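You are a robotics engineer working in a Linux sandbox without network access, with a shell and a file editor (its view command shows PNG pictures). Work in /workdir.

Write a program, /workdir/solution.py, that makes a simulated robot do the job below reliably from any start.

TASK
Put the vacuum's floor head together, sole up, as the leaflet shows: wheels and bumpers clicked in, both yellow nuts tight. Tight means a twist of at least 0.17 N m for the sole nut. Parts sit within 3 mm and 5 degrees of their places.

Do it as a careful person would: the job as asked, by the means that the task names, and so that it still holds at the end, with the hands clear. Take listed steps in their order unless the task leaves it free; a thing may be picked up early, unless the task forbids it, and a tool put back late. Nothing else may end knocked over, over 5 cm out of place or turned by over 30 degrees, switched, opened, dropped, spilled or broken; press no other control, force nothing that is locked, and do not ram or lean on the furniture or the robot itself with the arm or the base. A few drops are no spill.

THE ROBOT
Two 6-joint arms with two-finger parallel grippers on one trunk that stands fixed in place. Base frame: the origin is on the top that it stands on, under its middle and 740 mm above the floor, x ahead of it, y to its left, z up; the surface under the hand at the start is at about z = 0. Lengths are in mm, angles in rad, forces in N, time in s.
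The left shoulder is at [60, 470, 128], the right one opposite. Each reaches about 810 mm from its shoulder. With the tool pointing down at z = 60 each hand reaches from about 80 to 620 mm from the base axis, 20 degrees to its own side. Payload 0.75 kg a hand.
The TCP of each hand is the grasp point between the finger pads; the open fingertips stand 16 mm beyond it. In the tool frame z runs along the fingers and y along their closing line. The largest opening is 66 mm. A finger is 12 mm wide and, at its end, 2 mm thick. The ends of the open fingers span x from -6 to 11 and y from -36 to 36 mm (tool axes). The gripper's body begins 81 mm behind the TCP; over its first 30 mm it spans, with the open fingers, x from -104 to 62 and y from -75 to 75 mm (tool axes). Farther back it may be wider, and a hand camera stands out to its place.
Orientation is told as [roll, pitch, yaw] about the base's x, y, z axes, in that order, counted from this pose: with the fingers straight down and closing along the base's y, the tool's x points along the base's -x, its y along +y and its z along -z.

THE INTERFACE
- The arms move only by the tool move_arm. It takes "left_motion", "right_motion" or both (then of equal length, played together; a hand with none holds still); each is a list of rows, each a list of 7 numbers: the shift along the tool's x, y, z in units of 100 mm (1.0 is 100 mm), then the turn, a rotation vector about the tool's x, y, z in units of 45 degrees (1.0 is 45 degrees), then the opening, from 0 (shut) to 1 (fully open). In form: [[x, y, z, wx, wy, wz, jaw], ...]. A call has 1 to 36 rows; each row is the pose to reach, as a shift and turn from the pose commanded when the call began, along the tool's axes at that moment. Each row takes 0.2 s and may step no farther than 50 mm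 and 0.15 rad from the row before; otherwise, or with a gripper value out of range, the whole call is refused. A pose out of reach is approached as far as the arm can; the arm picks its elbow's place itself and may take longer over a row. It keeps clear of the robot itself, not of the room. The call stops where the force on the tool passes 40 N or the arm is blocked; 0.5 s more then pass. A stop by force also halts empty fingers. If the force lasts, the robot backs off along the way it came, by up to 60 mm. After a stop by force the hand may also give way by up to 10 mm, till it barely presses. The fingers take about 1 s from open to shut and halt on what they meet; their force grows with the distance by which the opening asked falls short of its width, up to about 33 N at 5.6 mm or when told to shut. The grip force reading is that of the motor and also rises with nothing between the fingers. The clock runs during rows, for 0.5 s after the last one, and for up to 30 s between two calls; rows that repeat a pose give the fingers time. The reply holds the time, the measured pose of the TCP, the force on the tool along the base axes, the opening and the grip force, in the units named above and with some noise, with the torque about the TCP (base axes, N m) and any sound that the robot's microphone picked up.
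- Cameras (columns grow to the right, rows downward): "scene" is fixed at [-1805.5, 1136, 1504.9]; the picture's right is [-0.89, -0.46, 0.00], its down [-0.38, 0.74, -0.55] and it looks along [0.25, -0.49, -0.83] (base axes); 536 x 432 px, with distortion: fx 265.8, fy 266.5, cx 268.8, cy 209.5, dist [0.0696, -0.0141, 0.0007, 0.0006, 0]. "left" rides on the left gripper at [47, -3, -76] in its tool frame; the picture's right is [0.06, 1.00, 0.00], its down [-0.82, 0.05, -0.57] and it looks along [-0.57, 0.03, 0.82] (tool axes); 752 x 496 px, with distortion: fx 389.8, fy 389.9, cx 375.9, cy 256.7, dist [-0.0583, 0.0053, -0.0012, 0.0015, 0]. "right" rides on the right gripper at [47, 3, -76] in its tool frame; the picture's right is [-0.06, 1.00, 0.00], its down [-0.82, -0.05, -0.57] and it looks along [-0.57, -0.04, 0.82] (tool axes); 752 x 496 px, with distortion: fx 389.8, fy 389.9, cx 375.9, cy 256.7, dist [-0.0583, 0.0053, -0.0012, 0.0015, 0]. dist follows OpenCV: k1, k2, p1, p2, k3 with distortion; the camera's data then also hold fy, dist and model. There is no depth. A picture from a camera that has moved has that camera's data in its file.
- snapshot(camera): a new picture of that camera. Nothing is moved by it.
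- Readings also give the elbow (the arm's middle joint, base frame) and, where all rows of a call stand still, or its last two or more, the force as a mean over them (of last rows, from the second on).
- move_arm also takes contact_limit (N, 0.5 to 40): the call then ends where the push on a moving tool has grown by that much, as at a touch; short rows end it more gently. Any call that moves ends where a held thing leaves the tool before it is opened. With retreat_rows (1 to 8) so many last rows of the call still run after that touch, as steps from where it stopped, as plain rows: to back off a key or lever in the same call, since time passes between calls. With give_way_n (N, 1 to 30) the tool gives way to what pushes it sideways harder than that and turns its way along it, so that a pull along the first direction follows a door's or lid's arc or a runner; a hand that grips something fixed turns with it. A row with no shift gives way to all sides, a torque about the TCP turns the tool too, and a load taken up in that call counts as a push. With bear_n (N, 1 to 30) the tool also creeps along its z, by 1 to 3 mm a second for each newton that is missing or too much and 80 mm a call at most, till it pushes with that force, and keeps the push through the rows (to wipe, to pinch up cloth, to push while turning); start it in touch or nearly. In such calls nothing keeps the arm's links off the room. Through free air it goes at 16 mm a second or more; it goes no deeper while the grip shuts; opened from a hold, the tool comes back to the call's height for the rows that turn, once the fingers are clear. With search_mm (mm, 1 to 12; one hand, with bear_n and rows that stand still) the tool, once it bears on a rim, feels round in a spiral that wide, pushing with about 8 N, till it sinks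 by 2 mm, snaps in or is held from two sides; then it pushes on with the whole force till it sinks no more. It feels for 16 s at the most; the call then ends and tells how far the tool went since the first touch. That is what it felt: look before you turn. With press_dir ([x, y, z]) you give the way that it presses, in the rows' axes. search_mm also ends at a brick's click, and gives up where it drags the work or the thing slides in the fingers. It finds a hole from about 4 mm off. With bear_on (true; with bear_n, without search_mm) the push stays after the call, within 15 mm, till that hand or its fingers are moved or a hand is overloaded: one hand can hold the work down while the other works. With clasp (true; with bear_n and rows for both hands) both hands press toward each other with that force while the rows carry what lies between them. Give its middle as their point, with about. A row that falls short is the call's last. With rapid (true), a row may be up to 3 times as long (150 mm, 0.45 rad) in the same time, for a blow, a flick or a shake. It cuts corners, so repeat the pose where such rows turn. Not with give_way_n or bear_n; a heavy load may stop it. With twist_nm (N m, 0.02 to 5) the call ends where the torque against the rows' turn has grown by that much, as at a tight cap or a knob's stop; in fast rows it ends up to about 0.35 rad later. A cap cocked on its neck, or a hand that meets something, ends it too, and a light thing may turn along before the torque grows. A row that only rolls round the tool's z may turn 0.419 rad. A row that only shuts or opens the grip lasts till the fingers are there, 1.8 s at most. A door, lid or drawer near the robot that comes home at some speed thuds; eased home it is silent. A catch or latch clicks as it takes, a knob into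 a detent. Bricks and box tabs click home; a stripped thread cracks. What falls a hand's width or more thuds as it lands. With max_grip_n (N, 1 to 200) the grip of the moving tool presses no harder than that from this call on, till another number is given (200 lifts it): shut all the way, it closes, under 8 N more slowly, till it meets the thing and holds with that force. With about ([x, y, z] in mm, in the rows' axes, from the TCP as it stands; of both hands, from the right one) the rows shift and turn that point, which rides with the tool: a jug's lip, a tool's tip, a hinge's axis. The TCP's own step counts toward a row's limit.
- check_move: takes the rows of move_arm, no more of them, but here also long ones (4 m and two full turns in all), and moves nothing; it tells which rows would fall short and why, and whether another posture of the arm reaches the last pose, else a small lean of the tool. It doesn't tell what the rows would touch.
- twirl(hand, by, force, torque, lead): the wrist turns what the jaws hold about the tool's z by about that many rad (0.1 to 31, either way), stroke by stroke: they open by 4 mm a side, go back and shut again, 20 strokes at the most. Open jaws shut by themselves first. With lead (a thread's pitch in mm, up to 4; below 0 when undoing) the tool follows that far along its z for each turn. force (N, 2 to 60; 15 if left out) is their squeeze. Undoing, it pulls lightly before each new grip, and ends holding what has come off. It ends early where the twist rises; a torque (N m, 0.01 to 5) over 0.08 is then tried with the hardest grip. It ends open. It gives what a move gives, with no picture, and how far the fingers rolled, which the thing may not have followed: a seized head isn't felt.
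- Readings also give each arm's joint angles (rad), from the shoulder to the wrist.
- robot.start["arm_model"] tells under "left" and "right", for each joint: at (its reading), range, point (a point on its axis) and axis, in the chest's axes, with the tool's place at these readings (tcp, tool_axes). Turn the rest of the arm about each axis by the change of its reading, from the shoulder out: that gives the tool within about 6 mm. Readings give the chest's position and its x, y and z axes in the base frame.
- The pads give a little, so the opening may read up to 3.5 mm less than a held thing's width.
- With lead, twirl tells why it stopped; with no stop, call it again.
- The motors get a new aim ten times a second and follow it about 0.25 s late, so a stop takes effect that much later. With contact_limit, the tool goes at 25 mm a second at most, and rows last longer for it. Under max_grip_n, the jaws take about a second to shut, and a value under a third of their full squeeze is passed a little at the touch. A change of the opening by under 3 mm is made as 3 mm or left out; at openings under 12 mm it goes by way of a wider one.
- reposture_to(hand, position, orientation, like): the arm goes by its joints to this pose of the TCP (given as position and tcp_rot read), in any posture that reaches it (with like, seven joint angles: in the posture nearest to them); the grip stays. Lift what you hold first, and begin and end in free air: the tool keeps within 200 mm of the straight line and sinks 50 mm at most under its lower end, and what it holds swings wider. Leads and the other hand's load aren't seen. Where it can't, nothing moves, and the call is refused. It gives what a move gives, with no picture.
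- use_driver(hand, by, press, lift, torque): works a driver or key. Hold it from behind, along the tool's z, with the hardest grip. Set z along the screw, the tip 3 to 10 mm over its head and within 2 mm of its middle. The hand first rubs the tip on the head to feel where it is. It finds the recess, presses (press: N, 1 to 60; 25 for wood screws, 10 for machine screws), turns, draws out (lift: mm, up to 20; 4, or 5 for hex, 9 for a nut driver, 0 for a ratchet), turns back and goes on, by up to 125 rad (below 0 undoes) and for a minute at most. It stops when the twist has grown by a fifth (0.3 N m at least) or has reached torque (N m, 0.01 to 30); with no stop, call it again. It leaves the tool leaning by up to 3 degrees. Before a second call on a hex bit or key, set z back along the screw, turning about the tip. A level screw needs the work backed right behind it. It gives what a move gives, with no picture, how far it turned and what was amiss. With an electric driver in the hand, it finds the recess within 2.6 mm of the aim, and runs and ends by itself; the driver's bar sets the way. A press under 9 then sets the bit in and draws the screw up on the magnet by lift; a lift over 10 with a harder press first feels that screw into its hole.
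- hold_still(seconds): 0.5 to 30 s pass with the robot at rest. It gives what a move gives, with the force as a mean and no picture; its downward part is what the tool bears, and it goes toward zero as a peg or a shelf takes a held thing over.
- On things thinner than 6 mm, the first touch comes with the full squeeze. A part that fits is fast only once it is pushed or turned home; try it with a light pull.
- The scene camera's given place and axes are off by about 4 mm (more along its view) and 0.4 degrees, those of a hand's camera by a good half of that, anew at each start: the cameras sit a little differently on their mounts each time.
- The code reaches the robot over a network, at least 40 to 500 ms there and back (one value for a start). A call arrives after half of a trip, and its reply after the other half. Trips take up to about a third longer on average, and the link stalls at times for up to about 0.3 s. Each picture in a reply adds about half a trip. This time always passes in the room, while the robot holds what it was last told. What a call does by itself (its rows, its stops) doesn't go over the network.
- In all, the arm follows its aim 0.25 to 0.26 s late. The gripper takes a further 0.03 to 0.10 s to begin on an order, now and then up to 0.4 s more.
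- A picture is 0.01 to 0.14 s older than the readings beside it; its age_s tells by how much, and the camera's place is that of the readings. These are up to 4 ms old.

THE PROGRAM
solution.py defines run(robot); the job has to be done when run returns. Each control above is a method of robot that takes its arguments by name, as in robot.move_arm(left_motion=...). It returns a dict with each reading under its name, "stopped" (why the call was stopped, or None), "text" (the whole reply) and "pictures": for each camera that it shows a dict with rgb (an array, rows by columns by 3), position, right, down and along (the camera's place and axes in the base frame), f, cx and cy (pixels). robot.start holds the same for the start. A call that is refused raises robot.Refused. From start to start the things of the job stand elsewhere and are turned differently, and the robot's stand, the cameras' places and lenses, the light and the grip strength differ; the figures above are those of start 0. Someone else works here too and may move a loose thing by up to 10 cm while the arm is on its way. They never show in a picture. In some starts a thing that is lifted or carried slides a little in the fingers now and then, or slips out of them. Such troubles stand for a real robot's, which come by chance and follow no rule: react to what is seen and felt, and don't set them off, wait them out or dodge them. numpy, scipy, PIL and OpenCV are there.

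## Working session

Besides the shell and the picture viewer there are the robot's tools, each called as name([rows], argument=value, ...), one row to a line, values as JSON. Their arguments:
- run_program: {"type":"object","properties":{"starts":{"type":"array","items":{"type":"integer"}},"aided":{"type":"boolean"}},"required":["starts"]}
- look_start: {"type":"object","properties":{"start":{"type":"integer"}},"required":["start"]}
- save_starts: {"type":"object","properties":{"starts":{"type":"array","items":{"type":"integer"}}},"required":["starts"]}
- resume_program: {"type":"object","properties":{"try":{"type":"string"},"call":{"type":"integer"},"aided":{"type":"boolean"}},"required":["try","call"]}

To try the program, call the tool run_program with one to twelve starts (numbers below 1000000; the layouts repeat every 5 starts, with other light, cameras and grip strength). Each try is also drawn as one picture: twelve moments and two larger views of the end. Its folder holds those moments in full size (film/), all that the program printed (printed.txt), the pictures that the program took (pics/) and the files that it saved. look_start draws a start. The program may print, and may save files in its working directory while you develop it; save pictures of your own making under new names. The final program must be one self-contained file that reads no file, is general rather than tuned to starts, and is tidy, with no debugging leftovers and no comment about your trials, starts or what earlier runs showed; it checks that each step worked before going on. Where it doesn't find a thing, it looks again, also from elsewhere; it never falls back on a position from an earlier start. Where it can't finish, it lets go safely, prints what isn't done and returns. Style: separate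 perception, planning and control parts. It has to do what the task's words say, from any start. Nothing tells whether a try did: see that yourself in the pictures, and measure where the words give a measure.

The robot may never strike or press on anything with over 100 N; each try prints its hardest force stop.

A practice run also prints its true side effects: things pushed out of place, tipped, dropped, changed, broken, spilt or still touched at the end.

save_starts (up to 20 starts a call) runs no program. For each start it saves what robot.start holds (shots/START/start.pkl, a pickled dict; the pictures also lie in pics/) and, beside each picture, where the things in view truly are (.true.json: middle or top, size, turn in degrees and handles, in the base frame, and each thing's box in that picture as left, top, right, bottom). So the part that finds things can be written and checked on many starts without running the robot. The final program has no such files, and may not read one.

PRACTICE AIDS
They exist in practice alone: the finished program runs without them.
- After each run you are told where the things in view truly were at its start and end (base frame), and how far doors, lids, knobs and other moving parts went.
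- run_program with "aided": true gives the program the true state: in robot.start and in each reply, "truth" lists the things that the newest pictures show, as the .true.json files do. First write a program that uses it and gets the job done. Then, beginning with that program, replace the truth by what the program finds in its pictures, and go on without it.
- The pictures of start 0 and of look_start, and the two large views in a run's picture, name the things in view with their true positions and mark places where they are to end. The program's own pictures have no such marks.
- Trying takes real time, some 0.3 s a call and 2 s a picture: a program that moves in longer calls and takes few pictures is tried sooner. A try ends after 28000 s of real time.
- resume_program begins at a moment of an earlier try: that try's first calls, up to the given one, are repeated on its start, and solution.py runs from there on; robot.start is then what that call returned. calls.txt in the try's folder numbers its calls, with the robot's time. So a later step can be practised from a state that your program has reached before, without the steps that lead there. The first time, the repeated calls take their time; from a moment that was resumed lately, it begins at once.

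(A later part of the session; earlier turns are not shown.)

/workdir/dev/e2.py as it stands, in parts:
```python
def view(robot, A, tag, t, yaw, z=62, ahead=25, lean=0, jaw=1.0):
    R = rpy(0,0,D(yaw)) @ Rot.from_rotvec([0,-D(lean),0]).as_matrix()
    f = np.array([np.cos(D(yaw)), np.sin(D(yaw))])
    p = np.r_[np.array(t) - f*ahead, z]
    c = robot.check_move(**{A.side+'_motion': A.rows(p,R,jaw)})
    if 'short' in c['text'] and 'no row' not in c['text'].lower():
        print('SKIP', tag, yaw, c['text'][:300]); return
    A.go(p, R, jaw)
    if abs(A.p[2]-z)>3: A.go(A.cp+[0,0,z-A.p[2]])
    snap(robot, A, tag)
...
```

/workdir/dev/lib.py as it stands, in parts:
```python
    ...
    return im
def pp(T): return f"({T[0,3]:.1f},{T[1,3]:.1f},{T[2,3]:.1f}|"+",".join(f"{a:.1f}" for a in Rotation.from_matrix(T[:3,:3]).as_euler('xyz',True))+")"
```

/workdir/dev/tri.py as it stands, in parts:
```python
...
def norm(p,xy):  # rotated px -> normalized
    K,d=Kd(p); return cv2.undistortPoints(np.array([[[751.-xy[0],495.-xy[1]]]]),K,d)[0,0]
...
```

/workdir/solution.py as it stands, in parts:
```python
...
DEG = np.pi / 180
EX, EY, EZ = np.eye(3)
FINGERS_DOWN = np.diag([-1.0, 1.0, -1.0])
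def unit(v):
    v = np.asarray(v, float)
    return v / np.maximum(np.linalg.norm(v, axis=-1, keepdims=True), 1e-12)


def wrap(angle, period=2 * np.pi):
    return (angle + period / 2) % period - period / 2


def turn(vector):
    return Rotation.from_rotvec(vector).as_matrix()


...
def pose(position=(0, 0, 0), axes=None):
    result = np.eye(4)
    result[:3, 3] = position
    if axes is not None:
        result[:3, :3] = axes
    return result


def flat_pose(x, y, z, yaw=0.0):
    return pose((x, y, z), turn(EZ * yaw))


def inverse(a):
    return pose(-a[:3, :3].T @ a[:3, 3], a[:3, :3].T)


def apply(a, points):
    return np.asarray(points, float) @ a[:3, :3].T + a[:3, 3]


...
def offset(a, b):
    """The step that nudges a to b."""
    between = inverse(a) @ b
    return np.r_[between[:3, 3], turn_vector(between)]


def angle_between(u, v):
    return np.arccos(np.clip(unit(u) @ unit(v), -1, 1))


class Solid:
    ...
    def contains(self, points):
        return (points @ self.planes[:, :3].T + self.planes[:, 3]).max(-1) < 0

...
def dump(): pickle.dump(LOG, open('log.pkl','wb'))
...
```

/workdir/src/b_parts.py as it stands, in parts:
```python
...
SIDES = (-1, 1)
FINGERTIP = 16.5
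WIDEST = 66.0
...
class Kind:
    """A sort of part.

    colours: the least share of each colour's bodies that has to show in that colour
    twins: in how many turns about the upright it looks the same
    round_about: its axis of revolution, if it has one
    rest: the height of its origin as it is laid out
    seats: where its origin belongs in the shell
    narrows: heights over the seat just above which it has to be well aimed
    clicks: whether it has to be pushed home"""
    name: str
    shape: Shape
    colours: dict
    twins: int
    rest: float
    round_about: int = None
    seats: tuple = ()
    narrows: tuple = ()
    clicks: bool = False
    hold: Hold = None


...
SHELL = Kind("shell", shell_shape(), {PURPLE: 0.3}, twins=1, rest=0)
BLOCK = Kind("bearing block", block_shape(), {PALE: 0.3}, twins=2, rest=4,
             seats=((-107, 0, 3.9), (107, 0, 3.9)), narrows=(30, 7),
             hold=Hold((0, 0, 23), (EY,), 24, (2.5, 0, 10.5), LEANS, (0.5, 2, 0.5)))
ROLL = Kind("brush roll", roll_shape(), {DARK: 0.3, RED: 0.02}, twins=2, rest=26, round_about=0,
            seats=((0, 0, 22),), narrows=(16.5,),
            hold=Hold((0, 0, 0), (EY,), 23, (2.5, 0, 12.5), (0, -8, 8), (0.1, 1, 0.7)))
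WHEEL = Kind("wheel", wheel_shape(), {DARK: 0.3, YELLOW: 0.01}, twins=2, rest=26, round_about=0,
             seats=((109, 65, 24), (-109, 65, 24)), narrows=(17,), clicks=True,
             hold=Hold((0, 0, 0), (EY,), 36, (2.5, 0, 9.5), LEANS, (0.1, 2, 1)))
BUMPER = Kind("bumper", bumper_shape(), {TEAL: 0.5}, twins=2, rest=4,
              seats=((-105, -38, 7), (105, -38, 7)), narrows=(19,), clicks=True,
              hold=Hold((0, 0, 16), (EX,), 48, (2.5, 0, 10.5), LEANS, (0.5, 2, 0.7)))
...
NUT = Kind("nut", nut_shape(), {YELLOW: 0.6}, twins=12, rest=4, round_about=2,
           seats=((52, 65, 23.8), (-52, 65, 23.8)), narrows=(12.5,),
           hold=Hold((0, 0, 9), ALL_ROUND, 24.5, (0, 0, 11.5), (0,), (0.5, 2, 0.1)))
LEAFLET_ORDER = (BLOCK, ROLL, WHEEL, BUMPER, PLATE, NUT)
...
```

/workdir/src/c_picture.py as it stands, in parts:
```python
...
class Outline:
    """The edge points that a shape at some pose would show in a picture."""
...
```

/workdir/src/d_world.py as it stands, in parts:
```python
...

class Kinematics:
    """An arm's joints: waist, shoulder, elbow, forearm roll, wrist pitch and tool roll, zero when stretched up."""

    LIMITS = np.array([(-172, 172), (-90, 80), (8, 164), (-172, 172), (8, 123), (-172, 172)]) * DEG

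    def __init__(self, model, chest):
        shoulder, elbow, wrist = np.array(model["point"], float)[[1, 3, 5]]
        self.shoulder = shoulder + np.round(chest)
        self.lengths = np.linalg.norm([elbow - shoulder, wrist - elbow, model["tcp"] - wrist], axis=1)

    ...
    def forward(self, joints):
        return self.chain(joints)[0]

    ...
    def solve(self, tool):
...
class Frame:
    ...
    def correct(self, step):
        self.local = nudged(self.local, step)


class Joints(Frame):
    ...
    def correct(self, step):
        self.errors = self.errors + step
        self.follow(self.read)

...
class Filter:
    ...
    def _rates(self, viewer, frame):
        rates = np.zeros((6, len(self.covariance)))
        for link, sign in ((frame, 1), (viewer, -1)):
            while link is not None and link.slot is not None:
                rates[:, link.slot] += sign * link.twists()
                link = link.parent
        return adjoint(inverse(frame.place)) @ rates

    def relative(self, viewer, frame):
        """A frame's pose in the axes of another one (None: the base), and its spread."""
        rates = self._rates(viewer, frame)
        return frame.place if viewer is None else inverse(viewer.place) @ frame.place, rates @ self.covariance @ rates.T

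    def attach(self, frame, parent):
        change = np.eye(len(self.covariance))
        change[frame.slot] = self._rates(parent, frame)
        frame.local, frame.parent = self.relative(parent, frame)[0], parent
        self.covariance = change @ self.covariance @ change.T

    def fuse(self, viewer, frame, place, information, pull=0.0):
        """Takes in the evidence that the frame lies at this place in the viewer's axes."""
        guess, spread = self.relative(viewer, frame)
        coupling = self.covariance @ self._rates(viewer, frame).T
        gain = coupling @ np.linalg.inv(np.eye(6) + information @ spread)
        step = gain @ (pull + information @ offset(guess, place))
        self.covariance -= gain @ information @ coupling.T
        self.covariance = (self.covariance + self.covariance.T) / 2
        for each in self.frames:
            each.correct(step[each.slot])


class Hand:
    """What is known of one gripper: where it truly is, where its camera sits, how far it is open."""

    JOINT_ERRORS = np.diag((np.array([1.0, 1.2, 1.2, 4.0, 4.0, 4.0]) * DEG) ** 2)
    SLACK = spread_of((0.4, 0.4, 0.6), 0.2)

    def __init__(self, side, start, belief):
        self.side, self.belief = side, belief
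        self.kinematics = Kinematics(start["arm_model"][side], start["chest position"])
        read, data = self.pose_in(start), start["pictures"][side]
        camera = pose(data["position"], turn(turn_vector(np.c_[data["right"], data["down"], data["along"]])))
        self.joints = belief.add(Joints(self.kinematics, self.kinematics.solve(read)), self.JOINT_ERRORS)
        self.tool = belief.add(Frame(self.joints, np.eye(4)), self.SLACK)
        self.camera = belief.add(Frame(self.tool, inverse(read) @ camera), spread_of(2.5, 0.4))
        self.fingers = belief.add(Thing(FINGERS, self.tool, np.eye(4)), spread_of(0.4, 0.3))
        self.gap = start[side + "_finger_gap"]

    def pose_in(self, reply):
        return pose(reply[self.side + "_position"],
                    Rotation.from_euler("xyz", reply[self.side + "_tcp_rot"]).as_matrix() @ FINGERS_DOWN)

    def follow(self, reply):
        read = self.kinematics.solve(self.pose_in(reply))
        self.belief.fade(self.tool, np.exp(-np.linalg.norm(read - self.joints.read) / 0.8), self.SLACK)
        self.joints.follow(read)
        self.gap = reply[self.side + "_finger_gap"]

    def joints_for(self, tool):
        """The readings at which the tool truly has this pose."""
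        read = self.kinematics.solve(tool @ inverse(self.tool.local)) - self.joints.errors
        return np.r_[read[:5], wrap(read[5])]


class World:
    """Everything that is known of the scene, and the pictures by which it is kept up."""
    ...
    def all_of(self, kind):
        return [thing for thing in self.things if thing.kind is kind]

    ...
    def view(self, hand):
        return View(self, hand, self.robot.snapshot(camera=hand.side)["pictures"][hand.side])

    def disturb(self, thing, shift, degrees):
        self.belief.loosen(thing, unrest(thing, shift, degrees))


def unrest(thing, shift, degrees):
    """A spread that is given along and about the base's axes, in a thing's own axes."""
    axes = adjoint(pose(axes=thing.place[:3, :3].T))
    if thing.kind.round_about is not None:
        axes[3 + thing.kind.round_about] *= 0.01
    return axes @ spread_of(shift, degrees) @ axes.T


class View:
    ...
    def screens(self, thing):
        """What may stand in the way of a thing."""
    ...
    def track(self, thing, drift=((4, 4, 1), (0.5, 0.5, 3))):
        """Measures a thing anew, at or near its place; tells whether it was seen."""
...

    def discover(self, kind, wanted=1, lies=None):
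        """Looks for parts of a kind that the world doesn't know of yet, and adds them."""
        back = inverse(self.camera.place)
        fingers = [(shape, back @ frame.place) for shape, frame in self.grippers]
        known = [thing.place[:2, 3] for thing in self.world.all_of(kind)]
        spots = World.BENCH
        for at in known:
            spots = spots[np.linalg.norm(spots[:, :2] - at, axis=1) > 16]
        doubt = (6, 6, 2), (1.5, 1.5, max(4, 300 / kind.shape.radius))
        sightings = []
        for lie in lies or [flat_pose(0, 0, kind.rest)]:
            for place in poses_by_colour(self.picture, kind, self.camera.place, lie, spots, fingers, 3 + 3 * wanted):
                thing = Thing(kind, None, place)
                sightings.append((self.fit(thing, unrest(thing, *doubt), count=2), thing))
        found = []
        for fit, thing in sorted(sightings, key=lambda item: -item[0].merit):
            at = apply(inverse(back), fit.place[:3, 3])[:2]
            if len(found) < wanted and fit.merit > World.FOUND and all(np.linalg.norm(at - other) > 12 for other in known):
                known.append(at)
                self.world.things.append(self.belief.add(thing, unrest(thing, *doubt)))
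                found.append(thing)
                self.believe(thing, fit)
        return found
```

View /workdir/v/a.png

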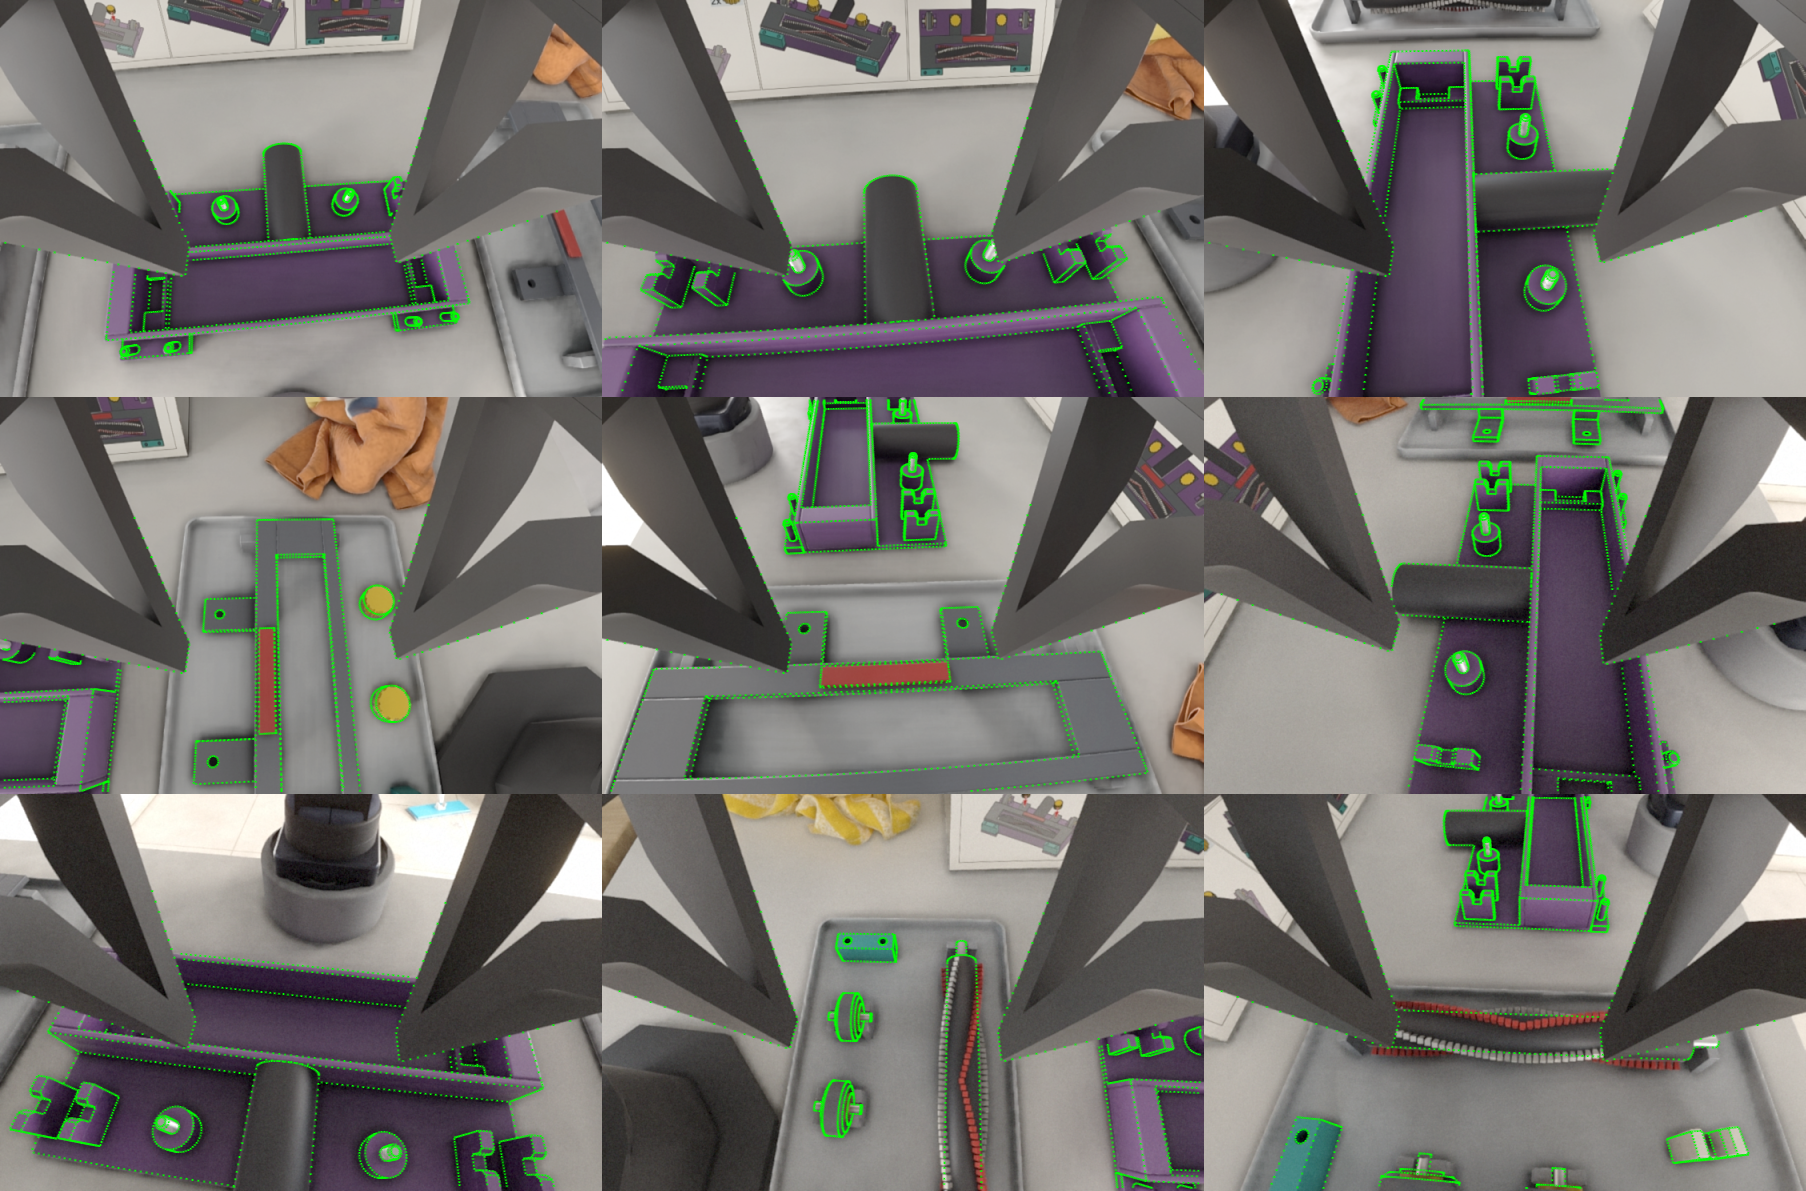

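```bash
cd /workdir && python3 - <<'E'
p='/workdir/src/d_world.py'; s=open(p).read()
a=s.index("        guess, spread = self.relative(viewer, frame)\n        coupling"); b=s.index("class Hand:")
s=s[:a]+'''        taken = np.zeros(len(self.covariance))
        for _ in range(3):
            guess, spread = self.relative(viewer, frame)
            rates = self._rates(viewer, frame)
            gain = self.covariance @ rates.T @ np.linalg.inv(np.eye(6) + information @ spread)
            step = gain @ (pull + information @ (offset(guess, place) + rates @ taken)) - taken
            taken += step
            for each in self.frames:
                each.correct(step[each.slot])
        self.covariance -= gain @ information @ rates @ self.covariance
        self.covariance = (self.covariance + self.covariance.T) / 2 + np.diag((0.03 * taken) ** 2)


'''+s[b:]
open(p,'w').write(s)
p='/workdir/src/b_parts.py'; s=open(p).read()
s=s.replace("    narrows: heights over the seat just above which it has to be well aimed\n","    clear: the height over the seat at which it is clear of the shell\n    rim: the height over the seat at which it enters its pocket, slot or peg\n")
s=s.replace("    narrows: tuple = ()\n","    clear: float = 0\n    rim: float = 0\n")
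for a,b in [("narrows=(30, 7)","clear=30, rim=6.8"),("narrows=(16.5,)","clear=16, rim=15"),("narrows=(17,)","clear=25, rim=15.5"),("narrows=(19,)","clear=26, rim=18.7"),("narrows=(12.5,)","clear=17, rim=12")]: s=s.replace(a,b,1)
s=s.replace("narrows=(17,)","clear=17, rim=16.5")
open(p,'w').write(s)
E
cat > src/e_planning.py <<'E'
# ======================================================================================
# Planning: views, holds and routes
# ======================================================================================

SKY = 60.0
HAND_BULK = np.array([(x, y, z) for x in np.linspace(-104, 62, 7) for y in np.linspace(-75, 75, 7) for z in (-78, -115)])
FINGER_SKIN = np.array([(x, y, FINGERTIP - back) for back in (0, 4, 8, 14, 22, 32)
                        for x in (-4 - 0.35 * back, 3, 10 + 0.2 * back) for y in (0.1 * back, 2 + 0.5 * back)])


def tool_over(point, yaw, pitch=0.0):
    """The tool pointing down; at yaw 0 its camera is on the robot's side, and pitch swings the view downward."""
    return pose(point, turn(EZ * yaw * DEG) @ turn(EY * pitch * DEG) @ FINGERS_DOWN)


def raised(place, height):
    return pose((0, 0, height)) @ place


def mirrored(side, x, y, z, yaw, pitch=0.0):
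    """A pose that is told for the left hand, for either hand."""
    sign = 1 if side == "left" else -1
    return tool_over((x, sign * y, z), sign * yaw, pitch)


def rest_pose(side):
    return mirrored(side, 230, 320, 170, -45)


def meets_room(points):
    """Whether any point is in the table, the trunk, an arm's foot or the far side of the table, where other things lie."""
    x, y, z = points.T
    trunk = np.hypot(x, y) < np.where(z < 105, 56, 34)
    feet = (np.hypot(x - 60, np.abs(y) - 470) < 55) & (z < 150)
    return bool((trunk | feet | (z < 1) | (x > 350 + 0.4 * z)).any())


def finger_points(tool, gap):
    return apply(tool, np.vstack([(FINGER_SKIN + (0, gap / 2, 0)) * (1, side, 1) for side in SIDES]))


def holds_on(kind):
    """The tool's possible poses on a part, in the part's axes."""
    hold = kind.hold
    for line, sign, lean in product(hold.lines, SIDES, hold.leans):
        axes = np.c_[np.cross(EZ, sign * line), sign * line, -EZ] @ turn(EY * lean * DEG)
        if axes[:2, 0] @ hold.centre[:2] > -1:
            yield pose(hold.centre - axes @ hold.pad, axes)


def twins_of(kind, place):
    return [place @ flat_pose(0, 0, 0, 2 * np.pi * k / kind.twins) for k in range(kind.twins)]


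@dataclass
class Transfer:
    """One way to move a part: the hand, the tool's pose on the part, and the part's goal in the shell's axes."""
    effort: float
    side: str
    hold: np.ndarray
    goal: np.ndarray


class Planner:
    def __init__(self, world):
        self.world = world

    def effort(self, hand, tool, gap, handled=None):
        """How awkward a pose of the tool is: leaning, stretched, cramped or crowded."""
        joints = hand.joints_for(tool)
        margin = hand.kinematics.margin(joints)
        if margin < 1 * DEG or meets_room(apply(tool, HAND_BULK)):
            return np.inf
        wrist = apply(tool, -EZ * hand.kinematics.lengths[2]) - hand.kinematics.shoulder
        fingers = finger_points(tool, gap)
        crowd = sum(thing.kind.shape.contains(apply(inverse(thing.place), fingers)).sum() for thing in self.world.things
                    if thing is not handled and np.linalg.norm(thing.place[:3, 3] - tool[:3, 3]) < thing.kind.shape.radius + 60)
        return ((angle_between(tool[:3, 2], -EZ) / (24 * DEG)) ** 2 + (max(0, np.linalg.norm(wrist) - 530) / 30) ** 2
                + (max(0, 200 - np.hypot(*wrist[:2])) / 70) ** 2 + 0.3 * (joints[5] / np.pi) ** 2
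                + max(0, 1 - margin / (8 * DEG)) + 0.5 * crowd)

    def transfers(self, thing, goals, sides=("left", "right")):
        """The ways to bring a part to one of the goals with one hand, the easiest first."""
        gap, shell = thing.kind.hold.width + 8, self.world.shell.place
        options = []
        for side, hold in product(sides, holds_on(thing.kind)):
            hand = self.world.hands[side]
            taking = self.effort(hand, thing.place @ hold, gap, thing)
            if np.isfinite(taking):
                options += [Transfer(taking + self.effort(hand, shell @ goal @ hold, gap, thing), side, hold, goal)
                            for goal in goals]
        return sorted((option for option in options if np.isfinite(option.effort)), key=lambda option: option.effort)

    def handovers(self, thing, taker):
        """The ways to stand a part on the free table behind the shell, where the other hand can reach it."""
        giver = "left" if taker == "right" else "right"
        spots = [flat_pose(x, y, 0) for x, y in [(0, 150), (-50, 125), (50, 125), (-85, 125), (85, 125)]]
        free = [spot for spot in spots if all(
            np.linalg.norm((self.world.shell.place @ spot - other.place)[:2, 3]) > 45
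            for other in self.world.things if other is not thing)]
        options = self.transfers(thing, [twin for spot in free for twin in twins_of(thing.kind, spot)], [giver])
        for option in options:
            upright = mirrored(taker, 0, 0, 0, -90)
            upright[:3, 3] = (self.world.shell.place @ option.goal @ option.hold)[:3, 3]
            option.effort += self.effort(self.world.hands[taker], upright, 0, thing)
        return sorted(options, key=lambda option: option.effort)


def line_of_joints(hand, start, goal, stride):
    """Joint readings along the straight line between two poses, begun and ended gently, the roll kept in its range."""
    first, last = hand.joints_for(start), hand.joints_for(goal)
    shares = np.linspace(0, 1, 25)
    path = []
    for share in shares:
        along = unit((1 - share) * start[:3, 2] + share * goal[:3, 2])
        across = unit(np.cross(start[:3, 1], along))
        joints = hand.joints_for(pose((1 - share) * start[:3, 3] + share * goal[:3, 3],
                                      np.c_[across, np.cross(along, across), along]))
        path.append(np.r_[joints[:5], (1 - share) * first[5] + share * last[5]])
    tools = [hand.kinematics.forward(joints) for joints in path]
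    steps = np.array([offset(a, b) for a, b in zip(tools, tools[1:])])
    rows = np.r_[0, np.maximum(np.linalg.norm(steps[:, :3], axis=1) / stride,
                               np.linalg.norm(steps[:, 3:], axis=1) / 0.115).cumsum()] + 1e-6 * shares
    count = int(rows[-1] + 2.5)
    paces = np.minimum(np.minimum(np.arange(count), np.arange(count)[::-1]) + 1, 2.5).cumsum()
    return np.array([np.interp(paces / paces[-1] * rows[-1], rows, column) for column in np.transpose(path)]).T


def routes(hand, goal, load):
    """Ways to a pose that pass over everything on the table; load holds points of what is carried, in tool axes."""
    start = hand.tool.place
    lowest = np.vstack([load, finger_points(np.eye(4), hand.gap)])

    def aloft(tool):
        return raised(tool, max(0, SKY - apply(tool, lowest)[:, 2].min()))

    first, last = aloft(start), aloft(goal)
    height = max(first[2, 3], last[2, 3])
    ways = [[first, last]]
    for x, y in [(210, 190), (200, 260), (230, 90), (170, 200)]:
        spot = mirrored(hand.side, x, y, height, 0)[:3, 3]
        ways.append([first, pose(spot, start[:3, :3]), pose(spot, goal[:3, :3]), last])
    for way in ways:
        stops = [start, *way, goal]
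        legs = [line_of_joints(hand, a, b, 18 if np.linalg.norm((a - b)[:2, 3]) < 1 else 36)
                for a, b in zip(stops, stops[1:]) if not np.allclose(a, b) or b is last]
        path = np.vstack(legs)
        tools = [hand.kinematics.forward(joints + hand.joints.errors) for joints in path]
        between = [tool for tool in tools if min(np.abs((tool - end)[:2] * (60, 60, 60, 1)).max() for end in (start, goal)) > 12]
        if way is ways[-1] or not any(meets_room(apply(tool, np.vstack([load, HAND_BULK]))) for tool in between):
            yield path


E
cat > src/f_control.py <<'E'
# ======================================================================================
# Control: moving a soft arm with friction to where the world says that it has to be
# ======================================================================================

class Mishap(Exception):
    """A step didn't come out as it should."""


class Arm:
    """Joint friction leaves each joint short of its order, so orders lead the wanted angles by a learnt lag."""

    STIFFNESS = np.array([43, 265, 227, 78, 37, 10.4]) * 1000

    def __init__(self, robot, world, side):
        self.robot, self.world, self.side = robot, world, side
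        self.hand = world.hands[side]
        self.kinematics = self.hand.kinematics
        self.order = self.kinematics.forward(self.joints)
        self.opening, self.load, self.adrift = self.hand.gap, None, False
        self.lag_gains = np.ones((2, 6))

    @property
    def joints(self):
        return self.hand.joints.read

    @property
    def tool(self):
        return self.hand.tool.place

    def friction(self, joints):
        reach = np.linalg.norm((self.kinematics.forward(np.r_[joints[:4], np.pi - joints[1] - joints[2], 0])[:3, 3]
                                - self.kinematics.shoulder)[:2])
        return np.array([0.15, np.interp(reach, (150, 400, 590), (0.6, 0.9, 1.5)), 0.5, 0.25, 0.22, 0.3]) * DEG

    def lag(self, joints, ways):
        return ways * self.friction(joints) * np.where(ways > 0, *self.lag_gains)

    def rows(self, orders):
        rows, before = [], np.zeros(3)
        for joints in orders:
            step = offset(self.order, self.kinematics.forward(joints))
            before = min(step[3:], step[3:] - 2 * np.pi * unit(step[3:]), key=lambda v: np.linalg.norm(v - before))
            rows.append([*map(float, step[:3] / 100), *map(float, before / (45 * DEG)), float(self.opening / WIDEST)])
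        return rows

    def allows(self, path):
        some = path[np.unique(np.linspace(0, len(path) - 1, 30).round().astype(int))]
        try:
            return "fall short" not in self.robot.check_move(**{self.side + "_motion": self.rows(some)})["text"]
        except self.robot.Refused:
            return False

    def send(self, orders):
        """Plays joint orders as they are; gives what the robot said."""
        said = ""
        for first in range(0, len(orders), 36):
            batch = orders[first:first + 36]
            reply = self.robot.move_arm(**{self.side + "_motion": self.rows(batch)})
            self.world.follow(reply)
            self.order, said = self.kinematics.forward(batch[-1]), said + reply["text"]
            if reply["stopped"] or "out of reach" in reply["text"]:
                self.order, self.adrift = self.kinematics.forward(self.joints), True
                raise Mishap(f"the {self.side} arm was stopped: {reply['stopped'] or 'out of reach'}")
        return said

    def anchor(self):
        """Rows count from the pose last ordered; after a stop this makes that pose known again. Needs free air."""
        tool = self.kinematics.forward(self.joints)
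        angles = Rotation.from_matrix(tool[:3, :3] @ FINGERS_DOWN).as_euler("xyz")
        self.world.follow(self.robot.reposture_to(hand=self.side, position=tool[:3, 3].tolist(), orientation=angles.tolist(),
                                                  like=self.hand.posture))
        self.order, self.adrift = tool, False

    def follow(self, path, dwell=2, least=0.02 * DEG, learn=True):
        """Moves along joint readings, and ends with an order that pulls no further."""
        orders, reached, ways = [], self.joints, np.zeros(6)
        for joints in path:
            moving = np.abs(joints - reached) > least
            ways, reached = np.where(moving, np.sign(joints - reached), ways), np.where(moving, joints, reached)
            orders.append(joints + self.lag(joints, ways))
        self.send(orders + orders[-1:] * dwell + [path[-1]])
        if learn:
            short = np.clip(ways * (path[-1] - self.joints) / self.friction(path[-1]), -0.3, 0.3)
            self.lag_gains = np.clip(self.lag_gains + 0.7 * short * [ways > 0, ways < 0], 0.3, 2.2)

    def route_to(self, goal):
        load = np.zeros((0, 3)) if self.load is None else apply(self.load.local, self.load.kind.shape.points[::4])
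        return next((path for path in routes(self.hand, goal, load) if self.allows(path)), None)

    def travel(self, goal):
        path = self.route_to(goal)
        if path is None:
            raise Mishap(f"the {self.side} arm has no way to {goal[:3, 3].round()}")
        self.follow(path, learn=False)

    def glide(self, goal, stride=8):
        self.follow(line_of_joints(self.hand, self.tool, goal, stride), learn=False)

    def settle(self, joints, within, point=(0, 0, FINGERTIP)):
        """Nudges the joints that are off until a point of the tool is so near its goal; height counts less."""
        rates = self.kinematics.rates(joints, point) * np.array([1, 1, 0.4, 25, 25, 60])[:, None]
        for _ in range(6):
            if np.linalg.norm(rates @ (joints - self.joints)) < within:
                break
            self.follow([joints], dwell=2, least=0.4 * within / np.linalg.norm(rates, axis=0))

    def bend(self, joints, force, point):
        """By how much orders have to lead for a point of the tool to push down with this force."""
        return -force * self.kinematics.rates(joints, point)[2] / self.STIFFNESS

    def push(self, goal, force, point=(0, 0, FINGERTIP)):
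        """Presses down toward a pose with a growing force, then eases off; gives what the robot said."""
        joints = self.hand.joints_for(goal)
        said = self.send([joints + self.bend(joints, share * force, point) for share in (0.3, 0.6, 0.8, 1, 1, 1, 1, 0.5, 0.1)])
        return said

    def set_jaws(self, opening):
        self.opening = float(np.clip(opening, 0, WIDEST))
        self.send([self.kinematics.solve(self.order)] * 2)


E
python3 - <<'E'
p='/workdir/src/d_world.py'; s=open(p).read()
s=s.replace('''        self.gap = start[side + "_finger_gap"]
''','''        self.gap, self.posture = start[side + "_finger_gap"], None
        self.follow(start)
''').replace('''        self.gap = reply[self.side + "_finger_gap"]
''','''        self.gap, self.posture = reply[self.side + "_finger_gap"], [float(q) for q in reply[self.side + "_joint angles"]]
''')
open(p,'w').write(s)
E
cat > src/g_job.py <<'E'
# ======================================================================================
# The job
# ======================================================================================

class Assembly:
    SHELL_VIEWS = [(150, 20, 180, 0, 15), (190, 70, 110, -100, 0), (215, 60, 110, -170, 10)]
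    TRAY_VIEWS = [(150, 270, 190, -90, 25), (170, 290, 150, 0, 20), (130, 290, 150, -180, 20)]

    def __init__(self, robot):
        self.robot, self.world = robot, World(robot)
        self.planner = Planner(self.world)
        self.arms = {side: Arm(robot, self.world, side) for side in self.world.hands}

    def other(self, arm):
        return self.arms["left" if arm.side == "right" else "right"]

    def use(self, side):
        """Gives an arm the middle of the table to itself."""
        idle = self.other(self.arms[side])
        if abs(idle.tool[1, 3]) < 280:
            idle.travel(rest_pose(idle.side))
        return self.arms[side]

    def missing(self, kind):
        return max(1, len(kind.seats)) - len(self.world.all_of(kind))

    def look_round(self, arm, spot, kinds):
        arm.opening = WIDEST
        arm.travel(mirrored(arm.side, *spot))
        view = self.world.view(arm.hand)
        view.track(arm.hand.fingers, drift=None)
        for thing in self.world.things:
            view.track(thing)
        for kind in kinds:
            if self.missing(kind):
                view.discover(kind, self.missing(kind))

    def survey(self):
        for side in ("right", "left"):
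            arm = self.use(side)
            arm.anchor()
            for spot in self.SHELL_VIEWS:
                self.look_round(arm, spot, [SHELL])
            for spot in self.TRAY_VIEWS:
                self.look_round(arm, spot, LEAFLET_ORDER)

    def choose(self, thing, options):
        for option in options[:12]:
            arm = self.use(option.side)
            stops = [arm.tool, raised(thing.place @ option.hold, 40), thing.place @ option.hold, mirrored(arm.side, 210, 200, 90, -60),
                     raised(self.world.shell.place @ option.goal @ option.hold, 50), self.world.shell.place @ option.goal @ option.hold]
            if all(arm.route_to(stop) is not None for stop in (stops[2], stops[5])):
                return option
        return None

    def pick(self, arm, thing, hold):
        kind = thing.kind
        arm.opening = WIDEST
        arm.travel(raised(thing.place @ hold, 35))
        if not self.world.view(arm.hand).track(thing):
            raise Mishap(f"the {kind.name} is no longer where it was")
        arm.opening = min(WIDEST, kind.hold.width + 14)
        arm.glide(raised(thing.place @ hold, 22))
        arm.glide(thing.place @ hold)
        self.world.view(arm.hand).track(thing)
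        arm.settle(arm.hand.joints_for(thing.place @ hold), 0.5)
        arm.set_jaws(0)
        if not -4.5 < arm.hand.gap - kind.hold.width < 3:
            raise Mishap(f"the grip on the {kind.name} closed to {arm.hand.gap} mm")
        self.world.grasp(arm.hand, thing)
        arm.load = thing
        arm.glide(raised(arm.tool, 30))

    def release(self, arm, parent):
        thing, arm.load = arm.load, None
        self.world.belief.attach(thing, parent)
        self.world.disturb(thing, 1, 1.5)
        arm.set_jaws(arm.hand.gap + 10)
        arm.glide(raised(arm.tool, 30))
        arm.set_jaws(WIDEST)
        self.world.disturb(self.world.shell, (0.5, 0.5, 0), (0, 0, 0.3))
        view = self.world.view(arm.hand)
        view.track(self.world.shell)
        return view.track(thing, ((3, 3, 3), 4))

    def watch(self, arm):
        view = self.world.view(arm.hand)
        if not view.track(self.world.shell):
            raise Mishap("the shell is no longer where it was")
        if not view.track(arm.load, (3, 4)):
            raise Mishap(f"the {arm.load.kind.name} doesn't show in the hand")

    def insert(self, arm, thing, goal):
        kind, shell = thing.kind, self.world.shell

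        def tool_at(height, inward=0.0):
            return shell.place @ pose((-inward * np.sign(goal[0, 3]), 0, height)) @ goal @ inverse(thing.local)

        def height():
            return offset(shell.place @ goal, thing.place)[2]

        aside = 2.0 if kind is BLOCK else 0.0
        arm.travel(tool_at(kind.clear + 10, aside))
        self.watch(arm)
        if aside:
            arm.glide(tool_at(kind.clear + 4, aside))
        for attempt in range(5):
            arm.glide(tool_at(kind.rim + 4, aside))
            self.watch(arm)
            foot = thing.local[:3, 3]
            entry = arm.hand.joints_for(tool_at(kind.rim))
            dip = np.eye(6)[1] / -arm.kinematics.rates(entry, foot)[2, 1]
            arm.settle(entry - 2.5 * dip, 0.3, foot)
            arm.follow([arm.joints + share * (entry + 3 * dip - arm.joints) * np.eye(6)[1] for share in (0.4, 0.7, 1)], learn=False)
            print("entry", attempt, round(height() - kind.rim, 1))
            if height() < kind.rim - 1.5:
                break
        if kind is NUT:
            return
        arm.glide(tool_at(0), stride=4)
        print("down", offset(shell.place @ goal, thing.place)[:3].round(1))
        for force in (12, 20, 28) if kind.clicks else (4,):
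            said = arm.push(tool_at(0), force, thing.local[:3, 3])
            print("pushed", force, offset(shell.place @ goal, thing.place)[:3].round(1))
            if "click" in said:
                break

    def set_down(self, arm, thing, goal):
        place = self.world.shell.place @ goal
        arm.travel(raised(place @ inverse(thing.local), 15))
        self.watch(arm)
        arm.glide(raised(place @ inverse(thing.local), -0.5), stride=4)
        self.release(arm, None)

    def fit(self, kind, seat):
        goals = twins_of(kind, pose(seat))
        where = apply(self.world.shell.place, seat)
        thing = min((thing for thing in self.world.all_of(kind) if thing.seat is None),
                    key=lambda thing: np.linalg.norm(thing.place[:3, 3] - where))
        options = self.planner.transfers(thing, goals)
        if kind in (BLOCK, NUT) and (not options or options[0].effort > 2.5):
            option = self.choose(thing, self.planner.handovers(thing, "left" if seat[0] < 0 else "right"))
            arm = self.use(option.side)
            self.pick(arm, thing, option.hold)
            self.set_down(arm, thing, option.goal)
            options = self.planner.transfers(thing, goals)
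        option = self.choose(thing, options)
        arm = self.use(option.side)
        self.pick(arm, thing, option.hold)
        self.insert(arm, thing, option.goal)
        self.release(arm, self.world.shell)
        thing.seat = seat
        print("RESULT", kind.name, (offset(option.goal, thing.local) / np.repeat((1, DEG), 3)).round(1))

    def build(self):
        if self.world.shell is None:
            self.survey()
        for kind in LEAFLET_ORDER:
            for seat in kind.seats:
                if all(thing.seat != seat for thing in self.world.things):
                    self.fit(kind, seat)


def run(robot):
    Assembly(robot).build()
E
python3 - <<'E'
p='/workdir/src/d_world.py'; s=open(p).read()
s=s.replace('''

def unrest(''','''
    def grasp(self, hand, thing):
        """From now on a part rides with the hand, squared and centred by the pads."""
        self.belief.attach(thing, hand.tool)
        self.disturb(thing, (0.7, 0.7, 0.4), 1.0)


def unrest(''')
s=s.replace('''        doubt = (6, 6, 2), (1.5, 1.5, max(4, 300 / kind.shape.radius))''','''        doubt = (6, 6, 2), (1, 1, max(4, 300 / kind.shape.radius))''')
s=s.replace('''    if thing.kind.round_about is not None:
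        axes[3''','''    if thing.kind is SHELL:
        axes[2:5] *= 0.03
    if thing.kind.round_about is not None:
        axes[3''')
open(p,'w').write(s)
E
cat > dev/wrap.py <<'E'

# ---------------------------------------------------------------- dev wrapper
import pickle,time,io,os,traceback,builtins
np.set_printoptions(precision=2,suppress=True,linewidth=200)
_L=open('log.txt','w'); _S=dict(n=0,t=0,views=[],moves=[],cur=None,t0=time.time())
def log(*a): builtins.print(f"[{_S['n']}]",*a,file=_L,flush=True)
def print(*a): log('PRINT',*a)
def pp(T): return f"({T[0,3]:.1f},{T[1,3]:.1f},{T[2,3]:.1f}|"+",".join(f"{a:.1f}" for a in Rotation.from_matrix(T[:3,:3]).as_euler('xyz',True))+")"
class _Robot:
    def __init__(s,r): s._r=r; s.start=r.start; s.Refused=r.Refused
    def __getattr__(s,name):
        def call(**k):
            try: r=getattr(s._r,name)(**k)
            except s.Refused as e: _S['n']+=1; log('REFUSED',name,e); raise
            _S['n']+=1; t=r.get('text',''); _S['t']=r.get('time',_S['t'])
            if name=='check_move':
                if 'fall short' in t: log('check',t[:230].replace('\n',' '))
            elif name=='snapshot': _S['truth']=r.get('truth')
            else:
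                side=k.get('hand') or [x for x in k if x.endswith('_motion')][0][:-7]
                extra=' | '.join(l for l in t.split('\n') if l and not l.startswith(('left_','right_','chest','time')))
                log(' ',name[:4],side[0],len(k.get(side+'_motion',())),f"t={_S['t']:.0f}",np.array(r[side+'_position']),'F',np.array(r[side+'_wrist_force']).round(0),'Tz',r[side+'_ft_torque'][2],'gap',r[side+'_finger_gap'],r[side+'_gripper_force'],extra[:400])
            return r
        return call
def _flush():
    c=_S['cur']
    if c is None: return
    im=(255*(c['data']['rgb'][::-1,::-1,::-1]/255.)**.7).astype(np.uint8).copy()
    for px,ok in c.pop('px'):
        for q in (751,495)-px: cv2.circle(im,(int(q[0]*16),int(q[1]*16)),5,(0,255,0) if ok else (0,0,255),-1,cv2.LINE_AA,4)
    cv2.putText(im,str(c['n']),(4,22),0,.8,(0,255,255),2); cv2.imwrite(f"o{c['n']:04d}.jpg",im,[1,90])
    c['data']={**c['data'],'rgb':cv2.imencode('.png',c['data']['rgb'])[1]}
    pickle.dump(c,open(f"v{c['n']:04d}.pkl",'wb')); _S['cur']=None
class _P(pickle.Pickler):
    def persistent_id(s,o):
        if isinstance(o,_Robot): return 'robot'
        if isinstance(o,Kind): return [k for k,v in globals().items() if v is o][0]
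        if isinstance(o,type) and o.__name__ in ('World','Filter','Frame','Joints','Thing','Hand','Arm','Planner','Assembly','Kinematics','Transfer','Scout','Fitter') : return o.__name__
def _dumps(o): f=io.BytesIO(); _P(f).dump(o); return f.getvalue()
def _wrap(cls,name):
    def deco(f):
        old=getattr(cls,name); setattr(cls,name,lambda s,*a,**k:f(old,s,*a,**k))
    return deco
@_wrap(View,'__init__')
def _(old,s,world,hand,data):
    _flush(); old(s,world,hand,data); _S['cur']=dict(n=_S['n'],side=hand.side,data=data,px=[],world=_dumps(world),truth=_S.get('truth')); _S['m']=[]
@_wrap(View,'fit')
def _(old,s,*a,**k):
    r=old(s,*a,**k); _S['m'].append(round(float(r.merit),2)); return r
def _draw(s,t,ok): _S['cur']['px'].append((Outline(s.picture,t.kind.shape,inverse(s.camera.place)@t.place,s.screens(t)).pixels,ok))
@_wrap(View,'track')
def _(old,s,t,*a,**k):
    _S['m']=[]; b=inverse(s.camera.place)@t.place; r=old(s,t,*a,**k)
    if max(_S['m'],default=0)>0 or not r:
        log('   track',t.kind.name,r,_S['m'],pp(t.local),'d',offset(b,inverse(s.camera.place)@t.place)/np.repeat((1,DEG),3)); _draw(s,t,r)
    return r
@_wrap(View,'discover')
def _(old,s,kind,*a,**k):
    _S['m']=[]; t0=time.time(); r=old(s,kind,*a,**k); log('   discover',kind.name,_S['m'],[pp(t.place) for t in r],f'{time.time()-t0:.1f}s')
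    for t in r: _draw(s,t,True)
    return r
@_wrap(Arm,'follow')
def _(old,s,path,*a,**k):
    b=s.joints; g=s.lag_gains.copy(); old(s,path,*a,**k)
    _S['moves'].append(dict(n=_S['n'],side=s.side,before=b,path=np.array(path),orders=_S['orders'],after=s.joints,load=s.load and s.load.kind.name,gains=g))
    if len(path)==1: log('     nudge',(path[-1]-b)/DEG,'->',(path[-1]-s.joints)/DEG)
@_wrap(Arm,'send')
def _(old,s,orders,*a,**k): _S['orders']=np.array(orders); return old(s,orders,*a,**k)
@_wrap(Assembly,'choose')
def _(old,s,thing,options,*a,**k):
    r=old(s,thing,options,*a,**k); log('choose',thing.kind.name,np.array([o.effort for o in options[:6]]),r and (r.side,round(r.effort,2),pp(r.hold),pp(r.goal))); return r
@_wrap(Assembly,'fit')
def _(old,s,kind,seat,*a,**k):
    open(f"ck{_S['n']:04d}.pkl",'wb').write(_dumps(s)); log('=== FIT',kind.name,seat,f"real {time.time()-_S['t0']:.0f}s",*[h.joints.errors/DEG for h in s.world.hands.values()])
    if (kind.name,seat[0]>0)==STOP: raise SystemExit
    return old(s,kind,seat,*a,**k)
def run(robot):
    robot=_Robot(robot)
    try:
        if RESUME:
            import base64
            class U(pickle.Unpickler):
                def persistent_load(s,k): return robot if k=='robot' else globals()[k]
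            job=U(io.BytesIO(base64.b64decode(RESUME[1]))).load(); _S['n']=RESUME[0]
        else: job=Assembly(robot)
        MAIN(job)
    except SystemExit: pass
    except BaseException: log(traceback.format_exc()); builtins.print(traceback.format_exc()[-700:])
    _flush(); pickle.dump(_S['moves'],open('moves.pkl','wb')); open(f"ck{_S['n']:04d}.pkl",'wb').write(_dumps(job)); log('END',f"real {time.time()-_S['t0']:.0f}s cpu {time.process_time():.0f}s")
def MAIN(job): job.build()
E
cat > build.py <<'E'
import sys,glob,base64,argparse
p=argparse.ArgumentParser(); p.add_argument('--final',action='store_true'); p.add_argument('--resume'); p.add_argument('--stop'); p.add_argument('--main'); a=p.parse_args()
s=''.join(open(f).read() for f in sorted(glob.glob('/workdir/src/*.py')))
if not a.final:
    s+=open('/workdir/dev/wrap.py').read()
    s+=f"STOP={(a.stop[:-1],a.stop[-1]=='+') if a.stop else None!r}\n"
    s+=f"RESUME={(int(a.resume[-8:-4]),base64.b64encode(open(a.resume,'rb').read())) if a.resume else None!r}\n"
    if a.main: s+=open(a.main).read()
compile(s,'solution.py','exec'); open('/workdir/solution.py','w').write(s)
E
python3 build.py --stop "wheel+" && head -12 runs/008_start0/calls.txt; grep -c . runs/005_start0/calls.txt; grep -m3 -n check runs/005_start0/calls.txt
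```

```text
1 3.5 s move_arm
2 7.1 s move_arm
3 12.1 s move_arm
4 17.1 s move_arm
5 22.1 s move_arm
6 27.1 s move_arm
7 32.0 s move_arm
8 37.0 s move_arm
9 42.0 s move_arm
10 47.0 s move_arm
11 51.2 s move_arm
12 55.4 s move_arm
150
1:1 0.2 s check_move
3:3 2.4 s check_move
6:6 4.5 s check_move
```

run_program(starts=[0], aided=true)

```text
start 0: the program ran to its end; ended at 95 s after 38 calls; force stops 0; side effects: none; picture: runs/009_start0/film.png
truly, at the start (base frame, mm): floor head shell middle [162.0, -5.0, 18.0], turned -88.0 degrees; brush roll middle [141.0, 234.0, 26.0], turned 3.0 degrees; sole plate middle [164.0, -252.0, 19.0], turned 0.0 degrees; rubber bumper middle [247.0, 318.0, 16.0], turned -87.0 degrees; floor head leaflet middle [464.0, 52.0, 133.0], turned -85.0 degrees; yellow tea towel middle [454.0, 401.0, 28.0], its own corners [[438.0, 371.0, 1.0], [396.0, 317.0, 8.0], [480.0, 339.0, 1.0], [473.0, 569.0, 1.0]], 21% lying open; sole plate tray middle [164.0, -271.0, 11.0], turned -90.0 degrees; brush roll tray middle [139.0, 278.0, 15.0], turned -87.0 degrees; orange t-shirt middle [424.0, -354.0, 35.0], its own corners (two of the hem, then the upper outer ends) [[322.0, -374.0, 2.0], [415.0, -390.0, 2.0], [498.0, -423.0, 3.0], [388.0, -259.0, 1.0]], the middle of its top edge [527.0, -322.0, 9.0], 23% lying open
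truly, at the end (base frame, mm): floor head shell middle [162.0, -5.0, 18.0], turned -88.0 degrees; bearing block middle [41.0, 329.0, 19.0], turned -92.0 degrees; bearing block middle [43.0, 284.0, 19.0], turned -82.0 degrees; brush roll middle [141.0, 234.0, 26.0], turned 3.0 degrees; sole plate middle [164.0, -252.0, 19.0], turned 0.0 degrees; rear wheel middle [116.0, 317.0, 26.0], turned -87.0 degrees; rear wheel middle [181.0, 320.0, 26.0], turned -87.0 degrees; sole nut middle [144.0, -339.0, 11.0], turned 90.0 degrees; rubber bumper middle [64.0, -339.0, 16.0], turned 0.0 degrees; sole nut middle [224.0, -339.0, 11.0], turned 90.0 degrees; rubber bumper middle [247.0, 318.0, 16.0], turned -87.0 degrees; brush roll tray middle [139.0, 278.0, 15.0], turned -87.0 degrees; sole plate tray middle [164.0, -271.0, 11.0], turned -90.0 degrees; orange t-shirt middle [424.0, -354.0, 35.0], its own corners (two of the hem, then the upper outer ends) [[322.0, -374.0, 2.0], [415.0, -390.0, 2.0], [498.0, -423.0, 3.0], [388.0, -259.0, 1.0]], the middle of its top edge [527.0, -322.0, 9.0], 23% lying open; yellow tea towel middle [454.0, 401.0, 28.0], its own corners [[438.0, 371.0, 1.0], [396.0, 317.0, 8.0], [480.0, 339.0, 1.0], [473.0, 569.0, 1.0]], 21% lying open; floor head leaflet middle [464.0, 52.0, 133.0], turned -85.0 degrees
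st):
  File "solution.py", line 1453, in run
    MAIN(job)
    ~~~~^^^^^
  File "solution.py", line 1457, in MAIN
    def MAIN(job): job.build()
                   ~~~~~~~~~^^
  File "solution.py", line 1363, in build
    self.fit(kind, seat)
    ~~~~~~~~^^^^^^^^^^^^
  File "solution.py", line 1409, in <lambda>
    old=getattr(cls,name); setattr(cls,name,lambda s,*a,**k:f(old,s,*a,**k))
                                                            ~^^^^^^^^^^^^^^
  File "solution.py", line 1443, in _
    return old(s,kind,seat,*a,**k)
  File "solution.py", line 1345, in fit
    arm = self.use(option.side)
                   ^^^^^^^^^^^
AttributeError: 'NoneType' object has no attribute 'side'
```

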